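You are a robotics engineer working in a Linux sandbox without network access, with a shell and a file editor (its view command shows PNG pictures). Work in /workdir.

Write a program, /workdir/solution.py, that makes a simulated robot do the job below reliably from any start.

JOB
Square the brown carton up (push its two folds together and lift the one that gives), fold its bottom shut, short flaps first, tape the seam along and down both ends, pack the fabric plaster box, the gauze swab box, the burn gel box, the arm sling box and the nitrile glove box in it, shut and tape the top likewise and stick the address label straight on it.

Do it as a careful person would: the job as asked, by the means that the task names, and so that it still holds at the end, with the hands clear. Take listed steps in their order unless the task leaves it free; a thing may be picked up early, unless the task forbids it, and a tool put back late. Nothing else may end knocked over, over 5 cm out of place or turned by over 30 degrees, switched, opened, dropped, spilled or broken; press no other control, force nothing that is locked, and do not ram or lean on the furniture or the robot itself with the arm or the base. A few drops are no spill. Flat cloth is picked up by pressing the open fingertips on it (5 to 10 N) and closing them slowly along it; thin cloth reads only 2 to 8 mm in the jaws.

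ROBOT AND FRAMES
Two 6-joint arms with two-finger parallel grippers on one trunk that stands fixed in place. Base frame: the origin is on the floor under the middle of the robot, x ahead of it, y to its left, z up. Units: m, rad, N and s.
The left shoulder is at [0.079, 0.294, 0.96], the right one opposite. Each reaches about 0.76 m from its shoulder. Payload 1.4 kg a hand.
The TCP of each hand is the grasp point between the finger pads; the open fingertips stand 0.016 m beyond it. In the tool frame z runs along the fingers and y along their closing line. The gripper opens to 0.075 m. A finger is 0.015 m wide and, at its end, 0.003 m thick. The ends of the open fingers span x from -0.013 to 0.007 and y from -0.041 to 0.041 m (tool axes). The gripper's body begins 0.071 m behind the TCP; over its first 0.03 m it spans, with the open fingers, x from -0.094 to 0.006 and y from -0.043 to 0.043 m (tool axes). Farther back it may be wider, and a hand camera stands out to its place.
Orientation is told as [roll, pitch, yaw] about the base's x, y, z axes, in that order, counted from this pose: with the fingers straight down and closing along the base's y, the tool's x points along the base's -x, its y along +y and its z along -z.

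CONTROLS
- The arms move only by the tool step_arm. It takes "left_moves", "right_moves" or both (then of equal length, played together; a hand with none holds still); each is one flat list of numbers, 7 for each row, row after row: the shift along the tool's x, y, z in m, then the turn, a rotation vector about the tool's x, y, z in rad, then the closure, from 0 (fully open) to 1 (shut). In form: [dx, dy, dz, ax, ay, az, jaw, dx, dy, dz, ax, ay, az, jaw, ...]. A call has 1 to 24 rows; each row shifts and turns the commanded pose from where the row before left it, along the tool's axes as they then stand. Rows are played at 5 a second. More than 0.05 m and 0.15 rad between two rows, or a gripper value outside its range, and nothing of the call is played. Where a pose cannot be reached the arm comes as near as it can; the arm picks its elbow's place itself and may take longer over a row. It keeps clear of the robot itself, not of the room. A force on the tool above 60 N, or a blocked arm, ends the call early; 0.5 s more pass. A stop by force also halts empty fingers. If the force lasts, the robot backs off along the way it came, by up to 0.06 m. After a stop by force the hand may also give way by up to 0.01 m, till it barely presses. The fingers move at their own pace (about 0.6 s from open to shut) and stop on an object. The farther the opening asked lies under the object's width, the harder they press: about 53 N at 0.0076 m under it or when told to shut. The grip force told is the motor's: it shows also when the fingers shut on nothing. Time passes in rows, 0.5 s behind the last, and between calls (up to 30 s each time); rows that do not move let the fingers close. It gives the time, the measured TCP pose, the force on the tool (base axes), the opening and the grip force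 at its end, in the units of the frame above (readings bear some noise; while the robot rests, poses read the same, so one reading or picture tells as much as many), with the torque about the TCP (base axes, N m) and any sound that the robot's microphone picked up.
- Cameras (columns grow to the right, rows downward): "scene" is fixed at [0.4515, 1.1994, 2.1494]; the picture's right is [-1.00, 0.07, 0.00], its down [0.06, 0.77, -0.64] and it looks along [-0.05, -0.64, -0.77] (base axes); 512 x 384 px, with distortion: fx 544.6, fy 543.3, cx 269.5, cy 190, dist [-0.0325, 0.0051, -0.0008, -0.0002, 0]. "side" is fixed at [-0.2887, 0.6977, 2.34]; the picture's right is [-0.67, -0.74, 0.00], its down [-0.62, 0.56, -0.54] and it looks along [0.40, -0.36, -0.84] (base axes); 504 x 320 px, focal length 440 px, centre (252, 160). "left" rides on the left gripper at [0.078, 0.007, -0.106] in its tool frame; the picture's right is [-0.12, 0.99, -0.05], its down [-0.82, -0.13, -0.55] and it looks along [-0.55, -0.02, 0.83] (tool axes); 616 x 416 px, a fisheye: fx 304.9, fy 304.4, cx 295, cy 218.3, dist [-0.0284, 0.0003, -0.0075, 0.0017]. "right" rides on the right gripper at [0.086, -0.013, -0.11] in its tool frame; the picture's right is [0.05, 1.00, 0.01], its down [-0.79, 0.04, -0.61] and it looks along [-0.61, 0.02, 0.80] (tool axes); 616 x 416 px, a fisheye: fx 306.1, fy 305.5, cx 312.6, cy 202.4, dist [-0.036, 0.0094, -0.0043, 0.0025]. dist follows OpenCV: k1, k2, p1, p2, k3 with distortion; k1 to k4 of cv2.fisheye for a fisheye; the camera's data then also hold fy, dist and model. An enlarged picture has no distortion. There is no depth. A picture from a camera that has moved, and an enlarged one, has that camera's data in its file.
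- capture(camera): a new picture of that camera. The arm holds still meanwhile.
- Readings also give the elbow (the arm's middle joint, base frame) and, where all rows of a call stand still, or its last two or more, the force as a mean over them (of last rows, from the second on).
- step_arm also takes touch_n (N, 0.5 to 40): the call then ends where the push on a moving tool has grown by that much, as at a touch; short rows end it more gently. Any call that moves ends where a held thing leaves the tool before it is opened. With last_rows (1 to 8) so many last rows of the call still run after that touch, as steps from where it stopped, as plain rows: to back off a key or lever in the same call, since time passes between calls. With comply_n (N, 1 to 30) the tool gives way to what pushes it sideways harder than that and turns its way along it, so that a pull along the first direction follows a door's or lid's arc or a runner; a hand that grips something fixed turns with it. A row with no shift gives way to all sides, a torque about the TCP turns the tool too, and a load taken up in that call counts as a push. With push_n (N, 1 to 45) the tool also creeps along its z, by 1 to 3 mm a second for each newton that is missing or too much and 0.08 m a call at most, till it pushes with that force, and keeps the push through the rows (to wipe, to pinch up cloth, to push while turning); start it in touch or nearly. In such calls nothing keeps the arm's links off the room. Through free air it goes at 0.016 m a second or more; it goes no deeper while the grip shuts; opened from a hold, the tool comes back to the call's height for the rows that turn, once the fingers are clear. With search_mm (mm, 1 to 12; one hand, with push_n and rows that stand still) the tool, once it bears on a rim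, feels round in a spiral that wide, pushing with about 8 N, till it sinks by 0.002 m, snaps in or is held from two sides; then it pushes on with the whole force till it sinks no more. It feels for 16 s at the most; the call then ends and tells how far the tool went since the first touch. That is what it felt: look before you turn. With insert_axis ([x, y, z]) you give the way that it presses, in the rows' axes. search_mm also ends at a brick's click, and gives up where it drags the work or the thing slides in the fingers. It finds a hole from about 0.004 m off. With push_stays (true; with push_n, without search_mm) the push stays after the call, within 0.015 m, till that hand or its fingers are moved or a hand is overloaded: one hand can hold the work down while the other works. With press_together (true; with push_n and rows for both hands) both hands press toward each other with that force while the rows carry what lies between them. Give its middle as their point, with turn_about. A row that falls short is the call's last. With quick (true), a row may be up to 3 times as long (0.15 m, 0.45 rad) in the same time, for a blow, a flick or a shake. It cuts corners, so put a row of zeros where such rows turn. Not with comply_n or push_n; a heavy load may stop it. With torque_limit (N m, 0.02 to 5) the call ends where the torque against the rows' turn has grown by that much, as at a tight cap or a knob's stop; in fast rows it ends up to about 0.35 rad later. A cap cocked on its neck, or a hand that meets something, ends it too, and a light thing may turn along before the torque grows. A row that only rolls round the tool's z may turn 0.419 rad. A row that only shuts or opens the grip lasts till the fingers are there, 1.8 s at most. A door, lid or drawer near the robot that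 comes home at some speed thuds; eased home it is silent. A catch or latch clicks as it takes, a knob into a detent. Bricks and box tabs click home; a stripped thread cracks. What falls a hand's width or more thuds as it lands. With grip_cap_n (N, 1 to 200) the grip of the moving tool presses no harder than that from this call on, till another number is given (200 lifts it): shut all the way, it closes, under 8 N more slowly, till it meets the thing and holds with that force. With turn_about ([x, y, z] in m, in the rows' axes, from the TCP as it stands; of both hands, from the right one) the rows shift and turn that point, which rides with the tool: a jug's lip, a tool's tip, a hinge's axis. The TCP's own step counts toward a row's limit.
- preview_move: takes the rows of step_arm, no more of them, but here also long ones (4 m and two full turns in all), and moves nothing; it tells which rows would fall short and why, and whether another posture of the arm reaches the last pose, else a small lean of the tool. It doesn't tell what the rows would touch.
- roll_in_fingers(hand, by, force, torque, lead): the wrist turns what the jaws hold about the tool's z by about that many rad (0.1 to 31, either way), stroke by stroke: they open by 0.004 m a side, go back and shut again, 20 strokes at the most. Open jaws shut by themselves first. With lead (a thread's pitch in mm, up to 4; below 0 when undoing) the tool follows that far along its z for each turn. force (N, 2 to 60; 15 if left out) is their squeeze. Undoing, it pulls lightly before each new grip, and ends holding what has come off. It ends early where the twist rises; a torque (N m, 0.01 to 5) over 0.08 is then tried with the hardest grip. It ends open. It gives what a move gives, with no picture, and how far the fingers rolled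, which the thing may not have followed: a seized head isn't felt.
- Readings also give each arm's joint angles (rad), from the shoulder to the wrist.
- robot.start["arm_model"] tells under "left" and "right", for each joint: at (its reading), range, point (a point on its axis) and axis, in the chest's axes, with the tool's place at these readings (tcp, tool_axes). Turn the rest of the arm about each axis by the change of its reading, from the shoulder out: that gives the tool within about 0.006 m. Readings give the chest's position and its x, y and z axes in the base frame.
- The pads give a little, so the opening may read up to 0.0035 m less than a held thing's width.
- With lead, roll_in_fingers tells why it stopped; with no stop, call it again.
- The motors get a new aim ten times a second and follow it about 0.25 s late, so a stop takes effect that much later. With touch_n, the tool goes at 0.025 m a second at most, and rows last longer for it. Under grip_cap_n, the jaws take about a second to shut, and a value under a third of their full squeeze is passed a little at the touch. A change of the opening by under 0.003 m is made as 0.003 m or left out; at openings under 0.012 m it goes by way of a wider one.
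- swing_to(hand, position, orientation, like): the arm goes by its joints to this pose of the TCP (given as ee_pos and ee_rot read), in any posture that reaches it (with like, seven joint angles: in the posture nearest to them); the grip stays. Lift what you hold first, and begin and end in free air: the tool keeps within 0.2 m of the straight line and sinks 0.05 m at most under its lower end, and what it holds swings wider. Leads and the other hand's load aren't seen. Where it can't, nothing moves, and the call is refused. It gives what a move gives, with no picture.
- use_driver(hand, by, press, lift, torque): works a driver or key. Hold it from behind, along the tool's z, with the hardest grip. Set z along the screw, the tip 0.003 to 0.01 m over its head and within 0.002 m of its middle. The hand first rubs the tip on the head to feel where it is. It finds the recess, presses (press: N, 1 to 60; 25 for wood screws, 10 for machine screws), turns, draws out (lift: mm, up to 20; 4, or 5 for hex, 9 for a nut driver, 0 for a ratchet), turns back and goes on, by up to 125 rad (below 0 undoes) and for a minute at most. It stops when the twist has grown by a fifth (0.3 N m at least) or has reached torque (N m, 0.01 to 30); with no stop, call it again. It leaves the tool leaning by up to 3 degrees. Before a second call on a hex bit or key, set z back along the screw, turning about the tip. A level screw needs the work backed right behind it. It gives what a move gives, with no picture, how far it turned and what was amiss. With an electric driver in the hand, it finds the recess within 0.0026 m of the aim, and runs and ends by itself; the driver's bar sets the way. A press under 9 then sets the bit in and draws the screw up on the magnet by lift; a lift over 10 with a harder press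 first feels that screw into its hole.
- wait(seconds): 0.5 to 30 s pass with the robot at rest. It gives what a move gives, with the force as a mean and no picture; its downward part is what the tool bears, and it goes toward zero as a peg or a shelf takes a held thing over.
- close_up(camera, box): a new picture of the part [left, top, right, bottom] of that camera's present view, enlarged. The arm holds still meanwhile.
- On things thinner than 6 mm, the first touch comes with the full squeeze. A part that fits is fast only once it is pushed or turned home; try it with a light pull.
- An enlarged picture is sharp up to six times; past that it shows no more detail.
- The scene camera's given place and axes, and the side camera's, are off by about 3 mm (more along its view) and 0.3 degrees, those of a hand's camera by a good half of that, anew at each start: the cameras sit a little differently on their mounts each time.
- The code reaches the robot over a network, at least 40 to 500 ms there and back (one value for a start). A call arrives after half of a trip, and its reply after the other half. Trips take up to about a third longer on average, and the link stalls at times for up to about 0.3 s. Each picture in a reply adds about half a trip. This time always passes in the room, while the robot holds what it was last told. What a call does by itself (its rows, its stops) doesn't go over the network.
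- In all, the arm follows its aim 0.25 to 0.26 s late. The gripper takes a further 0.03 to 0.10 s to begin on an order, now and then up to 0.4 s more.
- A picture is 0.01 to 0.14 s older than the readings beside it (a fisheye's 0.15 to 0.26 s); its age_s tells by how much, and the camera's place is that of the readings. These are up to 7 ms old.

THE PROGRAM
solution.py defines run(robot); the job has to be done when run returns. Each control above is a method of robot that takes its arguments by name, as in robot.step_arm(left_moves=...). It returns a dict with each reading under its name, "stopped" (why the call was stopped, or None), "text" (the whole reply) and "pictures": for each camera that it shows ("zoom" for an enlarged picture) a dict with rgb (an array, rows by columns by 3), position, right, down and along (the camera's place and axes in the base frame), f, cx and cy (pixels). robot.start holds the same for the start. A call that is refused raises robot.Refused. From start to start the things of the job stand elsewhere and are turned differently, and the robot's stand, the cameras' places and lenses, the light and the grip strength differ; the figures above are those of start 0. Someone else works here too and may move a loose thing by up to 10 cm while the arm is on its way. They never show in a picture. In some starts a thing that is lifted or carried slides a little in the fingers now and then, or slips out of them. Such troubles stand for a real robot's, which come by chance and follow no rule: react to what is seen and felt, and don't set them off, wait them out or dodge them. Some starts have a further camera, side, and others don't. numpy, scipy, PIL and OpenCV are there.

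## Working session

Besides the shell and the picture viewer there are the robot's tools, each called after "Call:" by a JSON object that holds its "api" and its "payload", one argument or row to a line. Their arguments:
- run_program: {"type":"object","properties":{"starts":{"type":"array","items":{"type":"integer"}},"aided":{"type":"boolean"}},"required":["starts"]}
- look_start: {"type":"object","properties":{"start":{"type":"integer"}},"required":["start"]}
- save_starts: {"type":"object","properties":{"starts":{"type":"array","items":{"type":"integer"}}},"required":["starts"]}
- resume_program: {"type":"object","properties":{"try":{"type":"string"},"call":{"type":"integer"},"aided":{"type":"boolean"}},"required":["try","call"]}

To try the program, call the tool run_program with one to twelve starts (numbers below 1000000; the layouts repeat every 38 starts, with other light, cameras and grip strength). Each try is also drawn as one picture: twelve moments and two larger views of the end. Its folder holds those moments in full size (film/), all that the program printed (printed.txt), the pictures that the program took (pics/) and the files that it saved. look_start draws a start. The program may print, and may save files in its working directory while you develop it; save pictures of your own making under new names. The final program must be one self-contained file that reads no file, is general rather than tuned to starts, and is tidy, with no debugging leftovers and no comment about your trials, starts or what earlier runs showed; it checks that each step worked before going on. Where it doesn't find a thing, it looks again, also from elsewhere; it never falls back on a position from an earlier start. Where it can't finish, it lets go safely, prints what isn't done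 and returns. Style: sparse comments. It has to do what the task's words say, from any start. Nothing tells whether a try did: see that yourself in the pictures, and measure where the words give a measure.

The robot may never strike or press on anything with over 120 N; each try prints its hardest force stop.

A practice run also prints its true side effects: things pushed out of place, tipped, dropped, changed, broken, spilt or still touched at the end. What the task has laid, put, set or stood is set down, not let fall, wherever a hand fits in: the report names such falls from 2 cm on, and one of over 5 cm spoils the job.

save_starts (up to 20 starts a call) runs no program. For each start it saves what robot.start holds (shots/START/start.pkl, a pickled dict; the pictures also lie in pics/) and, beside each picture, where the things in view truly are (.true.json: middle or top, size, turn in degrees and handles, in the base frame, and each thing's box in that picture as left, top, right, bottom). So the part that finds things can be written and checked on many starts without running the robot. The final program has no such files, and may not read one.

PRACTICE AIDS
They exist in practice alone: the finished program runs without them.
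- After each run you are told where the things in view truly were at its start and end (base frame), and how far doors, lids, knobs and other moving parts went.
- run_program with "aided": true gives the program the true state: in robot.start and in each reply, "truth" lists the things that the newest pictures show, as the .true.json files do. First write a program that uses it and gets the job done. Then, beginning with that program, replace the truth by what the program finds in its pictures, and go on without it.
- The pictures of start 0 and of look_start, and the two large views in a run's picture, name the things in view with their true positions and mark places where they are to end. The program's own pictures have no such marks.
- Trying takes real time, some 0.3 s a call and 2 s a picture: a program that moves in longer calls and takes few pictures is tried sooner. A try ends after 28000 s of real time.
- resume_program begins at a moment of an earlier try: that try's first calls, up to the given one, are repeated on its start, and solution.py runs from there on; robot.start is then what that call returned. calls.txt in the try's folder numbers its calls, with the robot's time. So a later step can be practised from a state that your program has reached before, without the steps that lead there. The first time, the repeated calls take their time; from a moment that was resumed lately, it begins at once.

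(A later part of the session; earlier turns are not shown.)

```bash
cd /workdir && dev/tru 145_start187 0 999 | grep "short"; grep "TROUB\|GAUGE" runs/145_start187/log.txt; dev/sol 'resume=("137_start183",2),upto=4,review=True'
```

```text
304 fold_short_flaps:55 sh=89 lb=14 rb=40 mid [511 -11 927] yaw 23 tilt 0 |l[29 -22 52][85 -19 30] F[2.7 0. 0.4] |r[-98 -11 50][-52 -31 82] F[-2.6 -0.7 0.1]
305 fold_short_flaps:55 sh=89 lb=18 rb=46 mid [511 -8 927] yaw 24 tilt 0 |l[24 -22 48][81 -18 27] F[2.4 0.1 0.9] |r[-94 -11 50][-46 -31 80] F[-2.9 -0.1 1.3]
306 fold_short_flaps:55 sh=89 lb=20 rb=58 mid [511 -2 927] yaw 24 tilt 0 |l[15 -22 40][71 -18 20] F[2.4 0.4 1. ] |r[-97 -13 36][-48 -32 64] F[-3.9 0.4 1.5]
307 fold_short_flaps:55 sh=88 lb=14 rb=75 mid [501 21 927] yaw 24 tilt 0 |l[-14 -22 33][43 -18 13] F[3.1 0.4 1.5] |r[-103 -17 28][-55 -36 57] F[-3.1 1. -0. ]
308 fold_short_flaps:55 sh=88 lb=7 rb=35 mid [490 45 927] yaw 21 tilt 0 |l[-63 -17 19][-7 -16 -3] F[0.2 0.4 -1.4] |r[-109 -24 7][-63 -45 39] F[-0.5 0.2 -1.4]
309 fold_short_flaps:55 sh=88 lb=6 rb=35 mid [490 46 927] yaw 21 tilt 0 |l[-54 -25 -1][3 -25 -20] F[-1.4 -0. -3.2] |r[-112 -15 2][-66 -37 33] F[0.8 -0.2 -0.5]
310 fold_short_flaps:55 sh=88 lb=6 rb=34 mid [496 40 927] yaw 25 tilt 0 |l[-33 -26 -7][23 -21 -26] F[-0.1 -0.1 0.2] |r[-122 -23 -17][-68 -33 9] F[0.4 0.2 -0.8]
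311 fold_short_flaps:55 sh=88 lb=8 rb=30 mid [496 41 927] yaw 25 tilt 0 |l[-30 -25 -18][29 -21 -28] F[-0.4 0.2 -0.3] |r[-130 -24 -22][-74 -30 -4] F[0. -0.4 0.2]
312 fold_short_flaps:55 sh=86 lb=11 rb=30 mid [497 43 927] yaw 26 tilt 0 |l[-27 -27 -30][32 -22 -40] F[0.1 0. -1.2] |r[-136 -23 -20][-77 -26 -9] F[0.4 -0.9 3.1]
313 fold_short_flaps:55 sh=86 lb=11 rb=30 mid [497 43 927] yaw 26 tilt 0 |l[-26 -27 -30][33 -22 -40] F[0.3 0. -0.9] |r[-138 -21 -20][-79 -24 -8] F[0.4 -1.7 5.6]
315 fold_short_flaps:57 sh=86 lb=5 rb=30 mid [493 41 927] yaw 25 tilt 0 |l[-30 -25 49][25 -20 28] F[0.1 -0.1 -0. ] |r[-143 -19 49][-96 -39 80] F[-0.3 -0.3 0.7]
358 fold_short_flaps:55 sh=86 lb=14 rb=48 mid [495 44 927] yaw 27 tilt 0 |l[23 -28 40][80 -21 26] F[2.2 0.4 -0.5] |r[-95 -13 55][-47 -29 86] F[-2.1 -0. -0.1]
359 fold_short_flaps:55 sh=85 lb=16 rb=51 mid [496 52 927] yaw 30 tilt 0 |l[20 -31 36][78 -21 24] F[1.7 0.5 0.5] |r[-95 -22 48][-45 -35 79] F[-2.2 0.1 1.1]
360 fold_short_flaps:55 sh=86 lb=17 rb=61 mid [494 58 927] yaw 31 tilt 0 |l[14 -32 29][72 -21 18] F[2.1 0.5 1.9] |r[-98 -25 36][-47 -37 65] F[-3.1 0.6 0.8]
361 fold_short_flaps:55 sh=87 lb=14 rb=75 mid [486 75 927] yaw 29 tilt 0 |l[-11 -30 23][48 -21 12] F[3.2 0.4 3.2] |r[-103 -27 27][-52 -40 56] F[-3.1 0.7 0.3]
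362 fold_short_flaps:55 sh=87 lb=7 rb=37 mid [473 102 927] yaw 27 tilt 0 |l[-59 -30 8][-1 -23 -5] F[0.4 0.6 -1.9] |r[-108 -31 11][-60 -47 42] F[0.2 1.1 -2.8]
363 fold_short_flaps:55 sh=87 lb=7 rb=37 mid [468 100 927] yaw 25 tilt 0 |l[-57 -23 -5][1 -18 -17] F[-1.3 0.7 -2.8] |r[-111 -22 -3][-63 -40 28] F[1.5 0. -1.9]
364 fold_short_flaps:55 sh=86 lb=7 rb=37 mid [472 92 927] yaw 28 tilt 0 |l[-31 -28 -14][27 -20 -24] F[-0.4 0.1 -1. ] |r[-123 -15 -9][-68 -25 14] F[0.2 0. 0.6]
365 fold_short_flaps:55 sh=86 lb=7 rb=36 mid [472 93 927] yaw 28 tilt 0 |l[-29 -25 -18][29 -17 -28] F[0.2 0. 0.3] |r[-131 -20 -24][-74 -22 -6] F[-0. -0.6 0.6]
366 fold_short_flaps:55 sh=85 lb=16 rb=36 mid [473 94 927] yaw 29 tilt 0 |l[-25 -27 -26][33 -19 -37] F[-0. -0. -0.6] |r[-128 -21 -23][-70 -20 -10] F[1. -1.4 3. ]
367 fold_short_flaps:55 sh=84 lb=15 rb=36 mid [474 94 927] yaw 29 tilt 0 |l[-24 -28 -29][33 -18 -40] F[-0.1 0. -0.3] |r[-132 -19 -22][-74 -18 -9] F[1.3 -2. 5.2]
369 fold_short_flaps:57 sh=84 lb=6 rb=36 mid [469 97 927] yaw 28 tilt 0 |l[-36 -26 38][22 -19 25] F[0.2 0.1 -0.3] |r[-146 -14 53][-97 -30 84] F[0.1 -0.1 -0.4]
411 fold_short_flaps:55 sh=85 lb=16 rb=47 mid [476 99 927] yaw 32 tilt 0 |l[30 -33 35][87 -24 22] F[2.5 0.5 0.3] |r[-93 -20 54][-44 -35 85] F[-2.4 0.1 0.1]
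412 fold_short_flaps:55 sh=85 lb=19 rb=53 mid [476 102 927] yaw 33 tilt 0 |l[26 -34 31][84 -24 19] F[2.1 0.3 1.1] |r[-90 -20 53][-40 -34 83] F[-2.9 -0.6 1.4]
413 fold_short_flaps:55 sh=86 lb=21 rb=63 mid [473 112 927] yaw 34 tilt 0 |l[20 -35 25][78 -23 15] F[3. 0.3 1.7] |r[-94 -28 38][-43 -39 66] F[-3.6 0.2 1.1]
414 fold_short_flaps:55 sh=87 lb=16 rb=78 mid [462 131 927] yaw 34 tilt 0 |l[-9 -35 18][50 -24 8] F[3.5 0.2 0.9] |r[-101 -28 31][-50 -41 59] F[-3.1 1.4 0.4]
415 fold_short_flaps:55 sh=87 lb=7 rb=39 mid [445 157 927] yaw 27 tilt 0 |l[-63 -23 9][-5 -19 -5] F[0. 0.7 -2.1] |r[-107 -30 10][-59 -48 40] F[0.6 1.7 -2.7]
416 fold_short_flaps:55 sh=87 lb=7 rb=39 mid [445 156 927] yaw 26 tilt 0 |l[-56 -26 -2][3 -22 -13] F[-0.4 0.1 -1. ] |r[-112 -21 2][-64 -40 32] F[1.5 0.3 -1.7]
417 fold_short_flaps:55 sh=86 lb=8 rb=37 mid [446 144 927] yaw 29 tilt 0 |l[-31 -26 -14][27 -19 -25] F[-0.4 -0.1 -0.3] |r[-116 -14 -10][-63 -26 14] F[0.2 -2. 4.1]
418 fold_short_flaps:55 sh=84 lb=9 rb=37 mid [453 153 927] yaw 33 tilt 0 |l[-27 -38 -19][31 -27 -30] F[-0.3 -0.1 -0.1] |r[-130 -30 -13][-73 -31 5] F[0.1 -2.1 4.1]
419 fold_short_flaps:55 sh=83 lb=9 rb=37 mid [454 156 927] yaw 33 tilt 0 |l[-26 -38 -25][32 -28 -36] F[-0.1 0. 0.2] |r[-137 -30 -18][-79 -28 -7] F[0.3 -2.4 6.5]
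420 fold_short_flaps:55 sh=83 lb=9 rb=37 mid [453 155 927] yaw 33 tilt 0 |l[-27 -36 -27][31 -26 -39] F[0.1 0.1 0.1] |r[-140 -28 -18][-82 -25 -6] F[0.6 -1.5 7.5]
422 fold_short_flaps:57 sh=83 lb=6 rb=37 mid [445 147 927] yaw 29 tilt 0 |l[-31 -28 34][27 -21 22] F[0. 0.2 -0.2] |r[-141 -13 52][-92 -30 83] F[0.3 0.3 -0.7]
490 fold_short_flaps:55 sh=85 lb=14 rb=49 mid [511 -15 927] yaw 27 tilt 0 |l[32 -32 39][88 -23 18] F[2.8 0.4 1.1] |r[-96 -9 53][-47 -26 84] F[-2.2 0.1 -0.1]
491 fold_short_flaps:55 sh=86 lb=18 rb=56 mid [510 -12 927] yaw 27 tilt 0 |l[29 -33 35][85 -24 14] F[2.3 0. 1.4] |r[-93 -10 51][-43 -26 81] F[-2.6 0.3 1.4]
492 fold_short_flaps:55 sh=86 lb=19 rb=67 mid [513 0 927] yaw 31 tilt 0 |l[19 -35 31][75 -23 11] F[2.9 0.1 1.7] |r[-97 -24 35][-45 -36 64] F[-3.4 0.4 1.1]
493 fold_short_flaps:55 sh=87 lb=12 rb=81 mid [503 25 927] yaw 28 tilt 0 |l[-18 -32 26][39 -22 7] F[3.4 -0. 2. ] |r[-104 -27 25][-54 -41 55] F[-2.2 1.6 -1.2]
494 fold_short_flaps:55 sh=87 lb=8 rb=41 mid [491 45 927] yaw 25 tilt 0 |l[-54 -28 14][2 -21 -7] F[0.8 0.2 -0.3] |r[-108 -30 7][-60 -47 39] F[0.3 0.7 -1.7]
495 fold_short_flaps:55 sh=87 lb=8 rb=41 mid [490 45 927] yaw 25 tilt 0 |l[-45 -32 -5][12 -26 -24] F[-0.7 0.1 -1.6] |r[-113 -22 1][-64 -39 32] F[1.5 0.7 -1.8]
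496 fold_short_flaps:55 sh=87 lb=3 rb=38 mid [488 45 927] yaw 26 tilt 0 |l[-41 -31 -4][16 -23 -24] F[-0.6 -0. -0.1] |r[-128 -18 -3][-74 -29 21] F[0.8 -0.3 1.4]
497 fold_short_flaps:55 sh=87 lb=3 rb=35 mid [496 50 927] yaw 26 tilt 0 |l[-34 -38 -18][25 -31 -28] F[0.2 0. 0.4] |r[-141 -28 -9][-83 -32 10] F[0.2 -1.6 4.7]
498 fold_short_flaps:55 sh=86 lb=8 rb=35 mid [498 49 927] yaw 26 tilt 0 |l[-33 -37 -29][27 -30 -40] F[0.1 0.1 -0.4] |r[-142 -29 -20][-83 -29 -8] F[0.9 -1.9 6.7]
499 fold_short_flaps:55 sh=86 lb=8 rb=35 bt=-3 mid [500 50 927] yaw 26 tilt 0 |l[-31 -40 -30][28 -33 -41] F[0.4 0.2 -0.4] |r[-144 -27 -19][-85 -27 -7] F[1.3 -2.1 8.5]
501 fold_short_flaps:57 sh=86 lb=6 rb=34 mid [490 36 927] yaw 22 tilt 0 |l[-28 -31 39][28 -28 18] F[0.4 -0.1 0.7] |r[-143 -2 51][-95 -23 81] F[0.2 0.5 -0.4]
542 fold_short_flaps:55 sh=86 lb=14 rb=55 mid [492 40 927] yaw 24 tilt 0 |l[20 -28 34][79 -21 20] F[2.3 0.4 0.2] |r[-96 -13 52][-47 -30 83] F[-1.7 0.6 -1. ]
543 fold_short_flaps:55 sh=86 lb=16 rb=57 mid [493 47 927] yaw 27 tilt 0 |l[17 -31 32][76 -21 19] F[1.6 0.6 0.9] |r[-96 -21 47][-45 -35 77] F[-2. 0.1 0.1]
544 fold_short_flaps:55 sh=86 lb=17 rb=67 mid [491 56 927] yaw 28 tilt 0 |l[10 -32 25][69 -21 14] F[1.8 0.7 1.4] |r[-99 -26 35][-47 -38 64] F[-2.6 0.5 0.1]
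545 fold_short_flaps:55 sh=87 lb=13 rb=79 mid [482 73 927] yaw 27 tilt 0 |l[-12 -31 17][46 -22 7] F[2.5 0.5 1.4] |r[-104 -27 27][-53 -40 57] F[-2.2 1.1 -0.4]
546 fold_short_flaps:55 sh=87 lb=8 rb=42 mid [472 95 927] yaw 24 tilt 0 |l[-55 -28 6][4 -20 -7] F[0.6 0.4 -0.8] |r[-108 -29 9][-59 -45 40] F[0.8 1.4 -2.2]
547 fold_short_flaps:55 sh=87 lb=8 rb=42 mid [471 96 927] yaw 24 tilt 0 |l[-49 -31 -9][10 -24 -20] F[-0.6 0. -2. ] |r[-113 -21 2][-63 -37 33] F[1.8 1.4 -1.1]
548 fold_short_flaps:55 sh=87 lb=6 rb=40 mid [473 91 927] yaw 27 tilt 0 |l[-34 -31 -12][24 -21 -22] F[0.1 -0.2 0.4] |r[-125 -31 -18][-71 -34 7] F[0.4 -0.1 -0.4]
549 fold_short_flaps:55 sh=87 lb=6 rb=40 mid [472 96 927] yaw 27 tilt 0 |l[-35 -29 -16][23 -19 -27] F[-0. -0. 0.8] |r[-135 -32 -25][-77 -31 -7] F[0.4 -0.2 -0.4]
550 fold_short_flaps:55 sh=85 lb=8 rb=40 mid [477 100 927] yaw 26 tilt 0 |l[-34 -36 -24][24 -26 -35] F[0.2 -0.1 0.5] |r[-142 -31 -20][-83 -29 -8] F[0.6 -1.2 2.8]
551 fold_short_flaps:55 sh=84 lb=8 rb=40 mid [479 102 927] yaw 27 tilt 0 |l[-34 -38 -27][25 -28 -38] F[0.6 -0.3 0.4] |r[-144 -28 -19][-85 -25 -6] F[0.7 -1.3 5. ]
553 fold_short_flaps:57 sh=84 lb=7 rb=40 mid [474 94 927] yaw 24 tilt 0 |l[-35 -33 32][23 -25 20] F[-0.1 0.2 -0.9] |r[-145 -20 48][-96 -36 79] F[0.2 0.4 -0.3]
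265 GAUGE review:211 fb=0(0?) rb=25(25) bb=0(-1) lb=6(0?)
331 GAUGE fold_short_flaps:63 lb=9(5?) rb=31(30?)
331 TROUBLE a short flap does not stay folded fold_short_flaps:64<persist:29
341 GAUGE review:211 fb=0(0?) rb=31(30?) bb=0(-1?) lb=7(5?)
384 GAUGE fold_short_flaps:63 lb=7(6?) rb=39(36)
384 TROUBLE a short flap does not stay folded fold_short_flaps:64<persist:29
394 GAUGE review:211 fb=0(0?) rb=37(36) bb=0(-1?) lb=8(6?)
437 GAUGE fold_short_flaps:63 lb=7(6?) rb=42(37)
437 TROUBLE a short flap does not stay folded fold_short_flaps:64<persist:29
447 GAUGE review:211 fb=0(0?) rb=38(37) bb=-1(-2) lb=7(6?)
517 GAUGE fold_short_flaps:63 lb=9(6?) rb=38(34?)
517 TROUBLE a short flap does not stay folded fold_short_flaps:64<persist:29
527 GAUGE review:211 fb=0(0?) rb=36(34?) bb=0(-1?) lb=8(6?)
568 GAUGE fold_short_flaps:63 lb=7(7?) rb=46(40)
568 TROUBLE a short flap does not stay folded fold_short_flaps:64<persist:29
import ok
```

Call:
{"api": "resume_program", "payload": {
  "try": "137_start183",
  "call": 182,
  "aided": true
}}

```text
start 183: the program ran to its end; ended at 344 s after 50 calls; force stops 0; side effects: none; picture: runs/146_start183/film.png
truly, at the start (base frame, m): brown carton middle [0.48, 0.177, 0.752], turned -83.0 degrees; fabric plaster box middle [0.592, -0.289, 0.762], turned -1.0 degrees; brown carton inside top [0.436, 0.171, 0.828], turned -83.0 degrees; gauze swab box middle [0.469, 0.503, 0.768], turned -131.0 degrees; burn gel box middle [0.501, 0.318, 0.764], turned 4.0 degrees; arm sling box middle [0.37, 0.416, 0.764], turned -10.0 degrees; nitrile glove box middle [0.579, -0.37, 0.765], turned 35.0 degrees; address label middle [0.576, 0.435, 0.825], turned -83.0 degrees; brown carton back bottom flap middle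 [0.411, 0.017, 0.761], turned to 0.0 degrees (shut 90.0, open 0.0); brown carton front bottom flap middle [0.392, 0.166, 0.752], turned to 0.0 degrees (shut 90.0, open 0.0); brown carton back wall middle [0.499, 0.028, 0.761], turned to 178.0 degrees (shut 90.0, open 0.0); brown carton left bottom flap middle [0.392, 0.201, 0.758], turned to 0.0 degrees (shut 90.0, open 0.0); brown carton left wall middle [0.476, 0.212, 0.758], turned to 2.0 degrees (shut 90.0, open 0.0); brown carton back top flap middle [0.587, 0.039, 0.761], turned to 0.0 degrees (shut 90.0, open 0.0); red tape gun middle [0.544, -0.176, 0.779], turned 26.0 degrees; brown carton front top flap middle [0.569, 0.188, 0.752], turned to 0.0 degrees (shut 90.0, open 0.0)
truly, at the end (base frame, m): brown carton middle [0.475, 0.07, 0.752], turned -86.0 degrees; fabric plaster box middle [0.592, -0.289, 0.762], turned -1.0 degrees; gauze swab box middle [0.469, 0.503, 0.768], turned -131.0 degrees; burn gel box middle [0.323, 0.499, 0.764], turned -14.0 degrees; arm sling box middle [0.37, 0.416, 0.764], turned -10.0 degrees; nitrile glove box middle [0.579, -0.37, 0.765], turned 35.0 degrees; address label middle [0.576, 0.435, 0.825], turned -83.0 degrees; red tape gun middle [0.421, -0.328, 0.779], turned -59.0 degrees; brown carton left bottom flap middle [0.382, 0.178, 0.828], turned to 0.0 degrees (shut 90.0, open 0.0)
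truly, parts that move: brown carton back bottom flap turns from 90 (shut) to 0 (open) degrees: 0 at the start, 0 to 0 on the way, 0 at the end; brown carton front bottom flap turns from 90 (shut) to 0 (open) degrees: 0 at the start, 0 to 1.3 on the way, 1.1 at the end; brown carton back wall turns from 90 (shut) to 0 (open) degrees: 178 at the start, 45 to 178 on the way, 87.8 at the end; brown carton left bottom flap turns from 90 (shut) to 0 (open) degrees: 0 at the start, 0 to 0 on the way, 0 at the end; brown carton left wall turns from 90 (shut) to 0 (open) degrees: 2 at the start, 2 to 135 on the way, 92.2 at the end; brown carton back top flap turns from 90 (shut) to 0 (open) degrees: 0 at the start, -0.1 to 0 on the way, -0.1 at the end; brown carton front top flap turns from 90 (shut) to 0 (open) degrees: 0 at the start, 0 to 1.2 on the way, 1 at the end; brown carton left top flap turns from 90 (shut) to 0 (open) degrees: 0 at the start, -0.1 to 0 on the way, -0.1 at the end
DONE 168 calls 94 s 230 MB
```

```bash
cd /workdir && dev/who 146_start183 0 999 | grep "move\|overb\|plant"; dev/tru 146_start183 0 999 60 | grep "move\|overb"; grep "TROUB\|SEE\|MISS" runs/146_start183/log.txt
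```

```text
152 move:73 l[463 218 769] g0.0 F[-0.2 -0.3 -0.1] e[1 0 1] r[483 -93 901] g40.0 F[0.1 0. -0.5] e[-1 0 1]
153 move:73 l[460 219 762] g0.0 F[-0.7 0.9 3. ] e[4 0 0] r[483 -90 898] g40.0 F[-0.6 -1.1 2.1] e[-1 -3 -4]
154 move:73 l[458 212 765] g0.0 F[0.3 1. -2.3] e[2 7 0] r[480 -50 908] g40.0 F[0.1 -0.9 2. ] e[-1 -15 -11]
155 move:73 l[459 193 763] g0.0 F[-0.2 1.3 -1.4] e[3 4 -1] r[473 -32 911] g40.0 F[-0.3 -0.8 1.2] e[4 -9 -1]
156 move:73 l[460 187 763] g0.0 F[0.1 0.9 -0.9] e[2 4 -1] r[471 14 899] g40.0 F[0.4 -0.8 0.8] e[3 -2 4]
157 overbend:131 r[472 25 888] g40.0 F[0.3 -1.2 3.5] e[0 4 7]
158 overbend:132 l[460 189 759] g0.0 F[0.6 -1. -0.3] e[2 1 3]
160 overbend:134 r[473 68 868] g40.0 F[-0.4 -3.1 6.2] e[-4 5 -6]
161 wait overbend:135 
162 overbend:136 r[476 -34 912] g40.0 F[-0.5 -0. 1.1] e[1 -2 0]
152 move:73 sh=65 mid [526 60 823] yaw 4 tilt 90 |l[154 -46 
153 move:73 sh=66 mid [526 62 824] yaw 5 tilt 90 |l[153 -49 
154 move:73 sh=79 mid [424 69 829] yaw 5 tilt 90 |l[130 49 -
155 move:73 sh=95 mid [522 73 832] yaw 4 tilt 90 |l[113 -51 
156 move:73 sh=115 mid [421 88 825] yaw 3 tilt 90 |l[85 49 -
157 overbend:131 sh=126 mid [422 88 823] yaw 4 tilt 90 |r[-7
158 overbend:132 sh=125 mid [421 88 820] yaw 4 tilt 90 |l[87
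160 overbend:134 sh=135 mid [425 125 808] yaw 5 tilt 90 |r[-
162 overbend:136 sh=96 mid [525 81 829] yaw 4 tilt 90 |r[-12
122 MISS carton review:209 scsi 12/43 d -16,1,0/-2 sh=-6 
137 SEE carton seek:171<find:177 scsi 47/99 d -1,1,0/1 sh=65 fb=2 lt=3 ERR -1,3,-2/0 sh65 
151 SEE carton confirm:181<__init__:63 siri 52/69 d 0,-3,-1/0 sh=65 fb=2 lt=3 ERR -1,1,-3/0 sh65 
168 SEE carton push_folds:148<square:170 scsi 51/92 d 0,4,-1/0 sh=92 
```

```bash
cd /workdir && grep -n -A16 "^def .*brac" src/70_tape.py | head -60; grep -n "SHORT_FOLDS" src/*.py dev/*.py | cut -c1-60
```

```text
44:def bracing_pose(rig, mouth, hold, room):
45-    """How the left hand can pin the carton down with both fingertips, beside the gun, and at what cost."""
46-    spots = np.array(list(product((0, 0.03, 0.055, 0.075), (0.03, 0.04, 0.05))))
47-    axes = (turn(Z, np.arange(40) * np.pi / 20)[:, None] @ DOWN @ turn(Y, rad(vec(-39, -30, -20, 0, 20, 30, 38)))).reshape(-1, 3, 3)
48-    T = np.vstack([touching(mouth.place(*spot, 0.002), axes) for spot in spots])
49-    left, stations, out = rig.left, gun_stations(mouth)[4:], np.repeat(spots[:, 1], len(axes))
50-    cost = unease(left, T, room + TRUNK + with_gun(rig, stations, hold) + mouth.carton.blocks(*mouth.flaps()), STRADDLE, 0.025)
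51-    cost += 20 * (out - 0.03) + 100 * (out + STRADDLE / 2 * np.abs(T[:, :3, 1] @ mouth.out) > 0.072)
52-
53-    # The robot keeps the arms' ordered postures apart, and under load these are nearer each other than the true ones.
54-    q = left.joints(T[cost < 100])[0] + left.torques(left.joints(T[cost.argmin()])[0], TIP, -PIN * Z) / STIFFNESS
55-    raised = [rig.right.obstacle(shifted(station, 0.045 * Z) @ hold, GUN.size[1]) for station in stations]
56-    tight = 1 - left.clearance(feasible(q, cost.min(), "hold the carton"), raised, STRADDLE, 0.04) / 0.04
57-    T, cost = T[cost < 100], cost[cost < 100] + 5 * tight ** 2
58-    return Aim(T[cost.argmin()], None, -PIN * np.interp(tight[cost.argmin()], (0.7, 1.1), (1, 0.65)) * Z), cost.min()
59-
60-
--
165:def brace(rig, bench):
166-    goal, _ = bracing_pose(rig, Mouth(bench.carton), rig.right.hold, bench.room(Carton))
167-    reach(rig, rig.left, shifted(goal.T, 0.008 * Z), bench.room() + [rig.right.obstacle()], STRADDLE)
168-    rig.lead({rig.left: [replace(goal, push=-3 * Z), goal]}, 3, True)
169-
170-
171-def let_go_of_top(rig, bench, way):
172-    rig.go(rig.left, rig.left.goal.T)
173-    withdraw(rig, rig.left, bench.room() + [rig.right.obstacle()], way=way)
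174-    return passes(travel, rig, rig.left, rig.left.tool(ASIDE), bench.room())
175-
176-
177-def lay_strip(rig, bench):
178-    costs = taping_costs(rig, Mouth(bench.carton), bench.room(Carton, GUN))
179-    fetch(rig, bench, GUN, feasible(costs, costs.min(), "tape the carton"))
180-    travel(rig, rig.right, gun_stations(Mouth(bench.carton))[0] @ rig.right.hold, bench.room())
181-    rig.settle(rig.right, 0.002)
src/65_flaps.py:7:SHORT_FOLDS = rad(np.r_[-10:126:15, 135])
src/65_flaps.py:17:    (name, other), fading = (mouth.left, 
src/65_flaps.py:18:    folds = SHORT_FOLDS + mouth.fold(name
src/65_flaps.py:41:    way = short_flap_way(right, mouth, ro
```

```bash
cd /workdir && wc -l src/* && cat src/65_flaps.py
```

```text
   244 src/00_base.py
   110 src/10_space.py
   315 src/20_rig.py
   133 src/30_calib.py
   153 src/35_fit.py
   192 src/40_plan.py
    55 src/42_survey.py
   249 src/45_things.py
   221 src/47_bench.py
   225 src/50_handling.py
   172 src/55_square.py
   230 src/60_carton.py
   190 src/65_flaps.py
   215 src/70_tape.py
    71 src/75_pack.py
    96 src/80_label.py
   147 src/85_layout.py
    52 src/90_run.py
  3070 total


# ---------------------------------------------------------------- flaps

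SHANK = vec(-0.008, 0, -0.004)
STRADDLE = 0.06
SHORT_FOLDS = rad(np.r_[-10:126:15, 135])
FAR_FOLDS, NEAR_FOLDS = rad(vec(0, 15, 30, 45, 55, 63, 70)), rad(np.arange(0, 91, 10))


def dipped(direction, dip):
    return direction * np.cos(dip) - Z * np.sin(dip)


def short_flap_way(hand, mouth, room, neighbours):
    """Aims that fold a short flap far past flat, since it springs back. The fingers straddle its edge, so that a pad bears on it."""
    (name, other), fading = (mouth.left, mouth.right)[::hand.side], np.linspace(1, 0, len(SHORT_FOLDS))
    folds = SHORT_FOLDS + mouth.fold(name) * fading
    # The flap that is ahead is pushed nearer its crease, or the carton would slide its way.
    ahead = np.clip((mouth.fold(name) - max(mouth.fold(other), 0)) * fading, 0, 0.7)
    levers = np.interp(folds, (1.3, 2.1), (0.06, 0.044)) * (1 - 0.7 * ahead)
    # An open tube tends back toward flat, which jams the flaps; fingers that start nearer its folds and move across keep it square.
    skews = np.clip(0.055 * (rad(94) - mouth.carton.shear), 0, 0.008) * (mouth.end == BOTTOM) * np.interp(fading, (0.6, 0.9), (0, 1))
    flaps, inward = [mouth.folded(fold).flap(name, mouth.end)[0] for fold in folds], -mouth.folded(FLAT).wall(name)[0][:3, 1]
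    dips, leans, twists = np.array(list(product(np.arange(0.6, 2.2, 0.15), np.arange(-1.05, 1.06, 0.15), np.arange(-2, 3) / 4))).T
    axes = turn(Z, twists) @ turn(inward, leans) @ turn(np.cross(Z, inward), dips) @ aim(inward, np.cross(Z, inward))
    holds = touching((0, 0, 0), axes, (0, -STRADDLE / 2, 0.016))[:, None] @ pose(axes=turn(Z, (0, np.pi)))
    stations = []
    for flap, fold, lever, skew, neighbour in zip(flaps, folds, levers, skews, neighbours):
        tip_first = (dips < max(fold, 1.4)) & (axes[:, :, 2] @ flap[:3, 1] < -np.cos(1.1 + max(1.2 - fold, 0)))
        spot = at(flap, (-skew, CARD / 2, lever)) - 0.012 * mouth.out
        T = shifted(holds[tip_first & (np.abs(twists) <= max(fold / 2, 0))].reshape(-1, 4, 4), spot)
        stations.append((T, [*room, *TRUNK, neighbour, *eased(mouth.folded(fold).blocks(), 0.008)]))
    way = feasible(*best_way(hand, stations, STRADDLE), "fold the short flaps")
    return [Aim(T, STRADDLE, -push * flap[:3, 1]) for T, flap, push in zip(way, flaps, 3.5 * (fading < 1) * (1 + ahead))]


def short_flap_ways(rig, mouth, room):
    left, right = rig.hands
    left_half = Block(pose(mouth.place(0.1, 0, 0.25), aim(Z, mouth.along)), (0.2, 0.28, 0.42))
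    way = short_flap_way(right, mouth, room, [left_half] * len(SHORT_FOLDS))
    return {left: short_flap_way(left, mouth, room, [right.obstacle(goal.T, STRADDLE) for goal in way]), right: way}


def fold_short_flaps(rig, bench):
    """Both at once, so that the carton stays put."""
    mouth = Mouth(bench.carton)
    ways = short_flap_ways(rig, mouth, bench.room(Carton))
    for hand, way in ways.items():
        hover(rig, hand, way[0].T, bench.room(), STRADDLE, way=Z)
    seen = bench.confirm(mouth.carton).T @ inv(mouth.carton.T)
    for hand in rig.hands:
        ways[hand] = [replace(goal, T=seen @ goal.T) for goal in ways[hand]]
        reach(rig, hand, ways[hand][0].T, bench.room(), STRADDLE, way=Z)
    done = rig.lead({hand: way[1:] for hand, way in ways.items()}, 3, lag=0.03)
    rig.call("wait", seconds=10)
    rig.move({hand: [goal.T for goal in way[done:2:-1] + way[2:3]] for hand, way in ways.items()}, 0.06)
    bench.note(mouth.folded(1.3))
    for hand in rig.hands:
        withdraw(rig, hand, bench.room() + [Block(mouth.ground(), 2 * vec(HALF_WIDTH, LENGTH, mouth.middle[2] + 0.06 - bench.table))], way=Z)
    stand_clear(rig, bench)
    bench.find(mouth.folded(1.35), mouth.folded(0.7), spread=mouth.doubt(0.01, 0.14))
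    if min(bench.gauge(mouth.flaps("left", "right"))) < (1.1 if mouth.end == BOTTOM else 0.9):
        raise Failed("a short flap does not stay folded")


def edge_way(hand, mouth, folds, obstacles, askew=0.36):
    """Aims that bear the near flap down with the fingers lying across its edge."""
    stations = []
    for fold in folds:
        carton = mouth.folded(FLAT, fold, 0.8)
        edge = at(carton.flap(mouth.near, mouth.end)[0], FLAP * Z)
        T = touching(edge + 0.05 * Z, facing(dipped(mouth.out, max(fold - 0.7, 0)), askew), SHANK)
        for _ in range(8):
            T = shifted(T, -clearance(placed(T, tool_balls(0)), [carton.panels()[mouth.near, mouth.end]])[:, None] * Z)
        stations.append((T, obstacles + TRUNK + carton.blocks(*mouth.flaps(mouth.near), slack=0.01)))
    way = feasible(*best_way(hand, stations, 0, room=0.01), "fold the near flap")
    leans = np.maximum(0.38 - folds / 3, 0)
    forces = np.minimum(0.35, folds - folds[0]) / (FLAP * np.sin(folds + leans))
    return [Aim(T, 0, force * dipped(mouth.out, FLAT - lean), SHANK) for T, lean, force in zip(way, leans, forces)]


def over_short_flaps(mouth, up):
    """The right hand's pose with its tips over one short flap, its heel over the other and its wrist away from the far flap."""
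    axes = turn(mouth.along, rad(-10)) @ turn(Z, rad(-9)) @ aim(dipped(mouth.along, rad(51)), Z)
    return touching(mouth.place(0.06, -0.005, up), axes, (-0.006, 0, 0.016))


def far_holds(mouth, flap):
    return pinches(at(flap, 0.058 * Z) + 0.095 * mouth.along, flap[:3, 1], 0.06)


def far_flap_way(rig, mouth, room):
    """Poses of the left hand as it folds the far flap in a pinch, beside the right hand."""
    left, right = rig.hands
    folds = np.maximum(FAR_FOLDS, mouth.fold(mouth.far))
    swept = [mouth.folded(FLAT, 0, fold).panels()[mouth.far, mouth.end] for fold in FAR_FOLDS[:3]]
    holding = np.array([over_short_flaps(mouth, up) for up in (-0.007, 0.05)])
    feasible(None, unease(right, holding, room + TRUNK + swept, 0).max(), "hold the short flaps")
    flaps = mouth.carton.flap(mouth.far, mouth.end, folds)[0]
    holds = inv(flaps[0]) @ far_holds(mouth, flaps[0])
    costs = np.array([unease(left, flap @ holds, [*room, *TRUNK, right.obstacle(over_short_flaps(mouth, 0.07 * (fold > 0.8)), 0),
                                                  *mouth.folded(1.8, 0, fold).blocks(*mouth.flaps(mouth.far))], CARD)
                      for flap, fold in zip(flaps, folds)])
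    k = np.argmin(costs[:5].sum(axis=0) + np.minimum(costs[5:], 8).sum(axis=0))
    return feasible(flaps @ holds[k], costs[:5, k].max(), "take hold of the far flap")[costs[:, k] < 100]


def check_flaps(rig, mouth, room):
    """Raises NoRoom unless the flaps can be folded where the carton stands. Returns the left hand's hold on the far flap."""
    wedged = Mouth(Mouth(mouth.folded(FLAT)).folded(0, 0, 0))
    hold = far_flap_way(rig, wedged, room)[3]
    edge_way(rig.right, wedged, NEAR_FOLDS[::3], room + [rig.left.obstacle(hold, CARD)])
    short_flap_ways(rig, Mouth(mouth.folded(0, 0, 0)), room)
    return hold


def fold_near_flap(rig, bench, way):
    """The left hand bears the far flap down on the short flaps, so that they let the near flap pass."""
    left, right = rig.hands
    mouth = Mouth(bench.carton)
    plan = right, mouth, NEAR_FOLDS, bench.room(Carton) + [left.obstacle()]
    aims = edge_way(*plan) if passes(edge_way, *plan) else edge_way(*plan, 0.6)
    aims += aims[-1:]
    reach(rig, right, shifted(aims[0].T, 0.012 * Z), bench.room(), 0, way=Z)
    rig.go(left, *[Aim(T, 0, -5 * Z) for T in way], speed=0.05, spin=0.3)
    holds = [way[-1]] * 4 + [between(way[-1], way[0], 0.5)] + [way[0]] * len(aims)
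    rig.lead({right: aims, left: [Aim(T, 0, -4 * Z - goal.push * (0.6, 0.6, 0)) for T, goal in zip(holds, aims)]}, 3)
    rig.go(left, way[0])
    rig.call("wait", seconds=4)
    rig.go(right, *[goal.T for goal in aims[:3:-1]], shifted(aims[4].T, 0.03 * Z), speed=0.05)
    folded = bench.note(mouth.folded(FLAT, 0.85, 0.8))
    make_way(rig, right, bench.room() + mouth.carton.blocks())
    bench.note(bench.glance(folded, spread=mouth.doubt(0.006, 0.1)) or folded)
    bench.gauge(mouth.flaps(mouth.near))


def fold_long_flaps(rig, bench, ground, by_way_of):
    """The right hand keeps the short flaps down till the far flap has passed over them. Then the carton is drawn to a level frame."""
    left, right = rig.hands
    if not passes(far_flap_way, rig, Mouth(bench.carton), bench.room(Carton)):
        stand(rig, bench, by_way_of, Mouth(bench.carton).end)
    mouth = Mouth(bench.carton)
    way = far_flap_way(rig, mouth, bench.room(Carton))
    hover(rig, left, way[0], bench.room(), 0.05)
    bench.confirm(mouth.carton)
    reach(rig, left, way[0], bench.room(), 0.05)
    pinch_card(rig, left)
    if max(mouth.fold(mouth.near), mouth.fold(mouth.far)) < 0.5:
        reach(rig, right, over_short_flaps(mouth, 0.035), bench.room(), 0, way=Z)
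        rig.go(right, Aim(over_short_flaps(mouth, -0.007), 0, -1.5 * Z), speed=0.04)
    rig.go(left, *[Aim(T, 0, -3 * Z) for T in way[1:4]], speed=0.05, spin=0.3)
    begun = bench.note(mouth.folded(FLAT, mouth.fold(mouth.near), 0.8))
    withdraw(rig, right, bench.room(), way=Z)
    bench.note(bench.glance(begun, spread=mouth.doubt(0.005, 0.08)) or begun)
    for _ in range(3):
        if Mouth(bench.carton).fold(mouth.near) < 0.62:
            fold_near_flap(rig, bench, way[3:])
    if Mouth(bench.carton).fold(mouth.near) < 0.45:
        raise Failed("the near flap does not stay folded")
    draw_along(rig, bench, ground, 0.58 * FAR_FOLDS[len(way) - 1])


def draw_along(rig, bench, ground, far):
    """Draw the carton to a level frame by its far flap and let that spring back to an angle."""
    mouth, left = Mouth(bench.carton), rig.left
    drag = between(mouth.ground(), ground, np.linspace(0.2, 1, 5)) @ inv(mouth.ground()) @ left.T
    rig.go(left, *drag[left.joints(drag)[1] > 0.02], speed=0.06, spin=0.3)
    rig.settle(left, 0.003)
    rig.grip(left, 0.025)
    mouth = Mouth(mouth.moved_to(ground))
    bench.note(mouth.folded(1.45, 0.85, far))
    withdraw(rig, left, bench.room())
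    stand_clear(rig, bench)
    bench.find(bench.carton, spread=mouth.doubt(0.009, 0.14))
    if min(bench.gauge(mouth.flaps(mouth.near, mouth.far))) < 0.35:
        raise Failed("a long flap does not stay folded")


def draw_again(rig, bench, ground):
    mouth, left, room = Mouth(bench.carton), rig.left, bench.room(Carton) + TRUNK
    holds = far_holds(mouth, mouth.carton.flap(mouth.far, mouth.end)[0])
    costs = unease(left, holds, room + mouth.folded(1.8, 1.2).blocks(*mouth.flaps(mouth.far)), 0.03)
    costs += unease(left, ground @ inv(mouth.ground()) @ holds, room, CARD)
    hold = feasible(holds[costs.argmin()], costs.min(), "take hold of the far flap")
    hover(rig, left, hold, bench.room(), 0.03)
    bench.confirm(mouth.carton)
    reach(rig, left, hold, bench.room(), 0.03)
    pinch_card(rig, left)
    draw_along(rig, bench, ground, mouth.fold(mouth.far))
```

```bash
cd /workdir && cat dev/build.sh && cat dev/sol && cat dev/main.py && cat src/90_run.py
```

```text
#!/bin/sh
cd /workdir; cat src/[0-9]*.py | grep -v 'if DEBUG' > solution.py; python3 -m py_compile solution.py; wc solution.py
#!/bin/sh
# usage: sol ['resume=("082",5),upto=9']
printf 'import os,sys\nfor k in ("OMP_NUM_THREADS","OPENBLAS_NUM_THREADS"): os.environ[k]="1"\nsys.path.insert(0,"/workdir/dev")\nfrom main import *\ndef run(robot): main(robot,%s)\n' "$1" > /workdir/solution.py
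cd /tmp && python3 /workdir/solution.py && echo import ok
from lib import *
import lib
TN={'tape gun':'red tape gun','label feeder':'address label'}
LAST=[]
lib.DEBUG=lambda w,views,thing,found,support,share: LAST.append((views,thing,found,support,share))
def err(a,c):
    d=mm((a.T-c.T)[:3,3]); r=np.degrees(log(a.T[:3,:3]@c.T[:3,:3].T)).round().astype(int)
    return '%d,%d,%d/%d'%(*d,r[2])+('(%d,%d)'%tuple(r[:2]) if np.abs(r[:2]).max()>1 else '')
_glance=Bench.glance
def glance(s,*guesses,spread=None,**kw):
    b=s.rig; b.fresh=[]; KEEP[0]=1; LAST.clear(); t0=time.process_time()
    r=_glance(s,*guesses,spread=spread,**kw); KEEP[0]=0
    views,_,f,sup,sh=next((x for x in LAST if x[2] is r),LAST[-1]); txt=''
    if isinstance(f,Carton):
        txt=folds(f)
        if sum(n.endswith('flap') for n in set(b.fresh))>=2:
            c=true_carton(b,False); txt+=' ERR '+err(f,c)+' sh%d '%np.degrees(c.shear)+' '.join('%s%s=%d'%(n[0],'bt'[e>0],np.degrees(a)) for (n,e),a in c.folds.items() if abs(a-f.folds.get((n,e),0))>.09 and any(n in x and ('top' if e>0 else 'bottom') in x for x in b.fresh))
    elif TN.get(f.name,f.name) in b.fresh:
        t=b.T[TN.get(f.name,f.name)]; txt='ERR %s/%d tilt%s'%(mm(f.T[:3,3]-t['centre']),np.degrees(wrap(yaw_of(f.T[:,0])-rad(t['yaw']),FLAT)),t.get('tilt'))
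    say(b.n,'SEE' if r else 'MISS',f.name[:7],callers().replace('find:','').split('<',1)[-1] if 'find:' in callers()[:5] else callers().rsplit('<',1)[0],''.join(v.name[:2] for v in views),'%d/%d'%(sup*100,sh*100),'d',err(f,guesses[0]),txt)
    os.makedirs('fit',exist_ok=True)
    if views: grid([overlay(v,f.shape(),360,s.others(f)) for v in views],4,'fit/%d.jpg'%b.n); pickle.dump(([lean(v) for v in views],guesses,spread,s.others(f),f),open('fit/%d.pkl'%b.n,'wb'))
    return r
_gauge=Bench.gauge
def gauge(s,fl):
    b=s.rig; b.fresh=[]; KEEP[0]=1; r=_gauge(s,fl); KEEP[0]=0
    say(b.n,'GAUGE',callers().split('<')[0],*['%s%s=%d(%s)'%(n[0],'bt'[e>0],np.degrees(a),''.join('%d%s'%(t['now'],'?'*(t['name'] not in b.fresh)) for k,t in b.T.items() if k.startswith(n) and k.endswith('flap') and ('top' in k)==(e>0))) for (n,e),a in zip(fl,r)]); return r
Bench.gauge=gauge
def lean(v):
    import copy; v=copy.copy(v); v.__dict__.pop('tones',None); return v
Bench.glance=glance
_let=lib.let_go
def let_go(b,w):
    e=sys.exception(); say(b.n,'TROUBLE',e,where(e)); print(' ',b.n,where(e)[:70]); b.snap(w.carton.T[:3,3],.35); _let(b,w)
lib.let_go=let_go
_roll=Strip.roll
def roll(s,*a): n=s.rig.n; ok=_roll(s,*a); say(s.rig.n,'roll',a[0],ok,s.rig.n-n,'calls off',mm(s.off)); return ok
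Strip.roll=roll
def main(robot,resume=None,upto=99,review=False):
    t0=time.time(); words='survey'; k0=0
    try:
        if resume: k0=resume[1]; b,w,lay=load(robot,resume[0],str(k0))
        else:
            b=Rig(robot); views,P=survey(b); b.save('cal'); pickle.dump(([lean(v) for v in views],P),open('views.pkl','wb')); w=Bench(b,views,P); del views; LAST.clear()
        if review:
            for h in b.hands: h.read(robot.start); h.halt(h.gap); b.swing(h,h.park)
            w.review()
        if k0==0: persist(b,w,lambda:bring_within_reach(b,w)); lay=Layout(b,w)
        say('layout',*[gs(T) for T in (lay.folding[-1],lay.taping[-1],lay.folding[1],lay.taping[1],lay.rest)])
        for k,(words,step) in list(enumerate(steps_of(b,w,lay)))[k0:]:
            b.save(str(k),w,lay); say('== %d %s call %d t=%d real %d cpu %d'%(k,words,b.n,b.t,time.time()-t0,time.process_time()),*NOTES); NOTES.clear()
            if k>=upto: break
            persist(b,w,step)
        import resource; print('DONE',b.n,'calls',round(time.time()-t0),'s',resource.getrusage(0).ru_maxrss>>10,'MB')
    except Failed as e: print('FAILED',words,b.n,e,where(e)); say('FAILED',e,where(e),tried(),*NOTES)
_move=Rig.move
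SQ={}
def move(s,ways,*a,**k):
    r=_move(s,ways,*a,**k); f=sys._getframe(1); q=f.f_locals.get('self')
    if isinstance(q,Squeeze) and len(ways)==2:
        name=f.f_back.f_code.co_name if f.f_code.co_name=='move' else f.f_code.co_name
        tip_corner=q.points.get; P=[at(h.T,tip_corner(h)) for h in s.hands]
        if name=='plant': SQ['z']=[p[2] for p in P]
        F=q.stages[0].folds_at(); ac=np.cross(Z,q.along)
        say(s.n,'SQ',name,*['%s gap %.1f h %.1f ac %.0f F %.1f,%.1f |'%(h.name[0],1e3*h.side*(f_-p)@q.along,1e3*(p[2]-z+2*TIP_THICKNESS*-h.side*q.axes[h][0][2,1]),1e3*(p-f_)@ac,h.felt(tip_corner(h))@q.along,h.felt(tip_corner(h))[2]) for h,p,f_,z in zip(s.hands,P,F,SQ['z'])],'table %.1f %.1f'%tuple(1e3*(z-2*TIP_THICKNESS*-h.side*q.axes[h][0][2,1]-q.bench.table) for h,z in zip(s.hands,SQ['z'])) if name=='plant' else 'dist %.1f'%(1e3*(norm(P[0]-P[1])-norm(F[0]-F[1]))))
    return r
Rig.move=move


# ---------------------------------------------------------------- the job

def steps_of(rig, bench, layout):
    """The job's steps, each with its words."""
    def shutting(end, word):
        return [("fold the %s's short flaps" % word, lambda: (stand(rig, bench, layout.folding[end], end), fold_short_flaps(rig, bench))),
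                ("fold the %s's long flaps" % word, lambda: fold_long_flaps(rig, bench, layout.taping[end], layout.folding[end])),
                ("tape the " + word, lambda: tape_seam(rig, bench, layout.taping[end], layout.folding[end]))]

    return [("make room", layout.make_room), ("lay the tape gun ready", layout.ready_gun),
            ("square the carton", layout.square_up), ("make room", layout.make_room),
            ("stand the carton up", lambda: stand(rig, bench, layout.folding[BOTTOM], BOTTOM)), *shutting(BOTTOM, "bottom"),
            ("make room", layout.make_room), ("turn the carton over", lambda: stand(rig, bench, layout.folding[TOP], TOP)),
            *[("pack the boxes", lambda: pack_one(rig, bench))] * len(BOXES), *shutting(TOP, "top"),
            *[("stick the label on", partial(step, rig, bench)) for step in (take_label, stick_label, press_label)],
            ("put the tape gun back", layout.return_gun), ("take the hands away", lambda: stand_clear(rig, bench))]


def persist(rig, bench, step):
    """Do a step; after a mishap let go, look at the table again and try anew, with smaller margins where room was lacking."""
    mishaps = balks = bench.slack = 0
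    while True:
        TRUNK[:] = eased(TRUNK, -0.006 * balks - TRUNK[0].slack)
        try:
            if mishaps:
                bench.review()
            return step()
        except Failed as trouble:
            mishaps += 0.5 if isinstance(trouble, Moved) else 1
            balks += isinstance(trouble, Balked)
            bench.slack += 0.003 * isinstance(trouble, NoRoom)
            print("trouble:", trouble)
            let_go(rig, bench)
            if mishaps >= 5:
                raise


def run(robot):
    rig, undone = Rig(robot), ["the whole job"]
    try:
        bench = Bench(rig, *survey(rig))
        persist(rig, bench, lambda: bring_within_reach(rig, bench))
        steps = steps_of(rig, bench, Layout(rig, bench))
        undone = [words for words, _ in steps]
        for _, step in steps:
            persist(rig, bench, step)
            undone.pop(0)
        print("The job is done.")
    except (Failed, robot.Refused) as trouble:
        print("Stopped, because %s. Not done: %s." % (trouble, ", ".join(dict.fromkeys(undone))))
```

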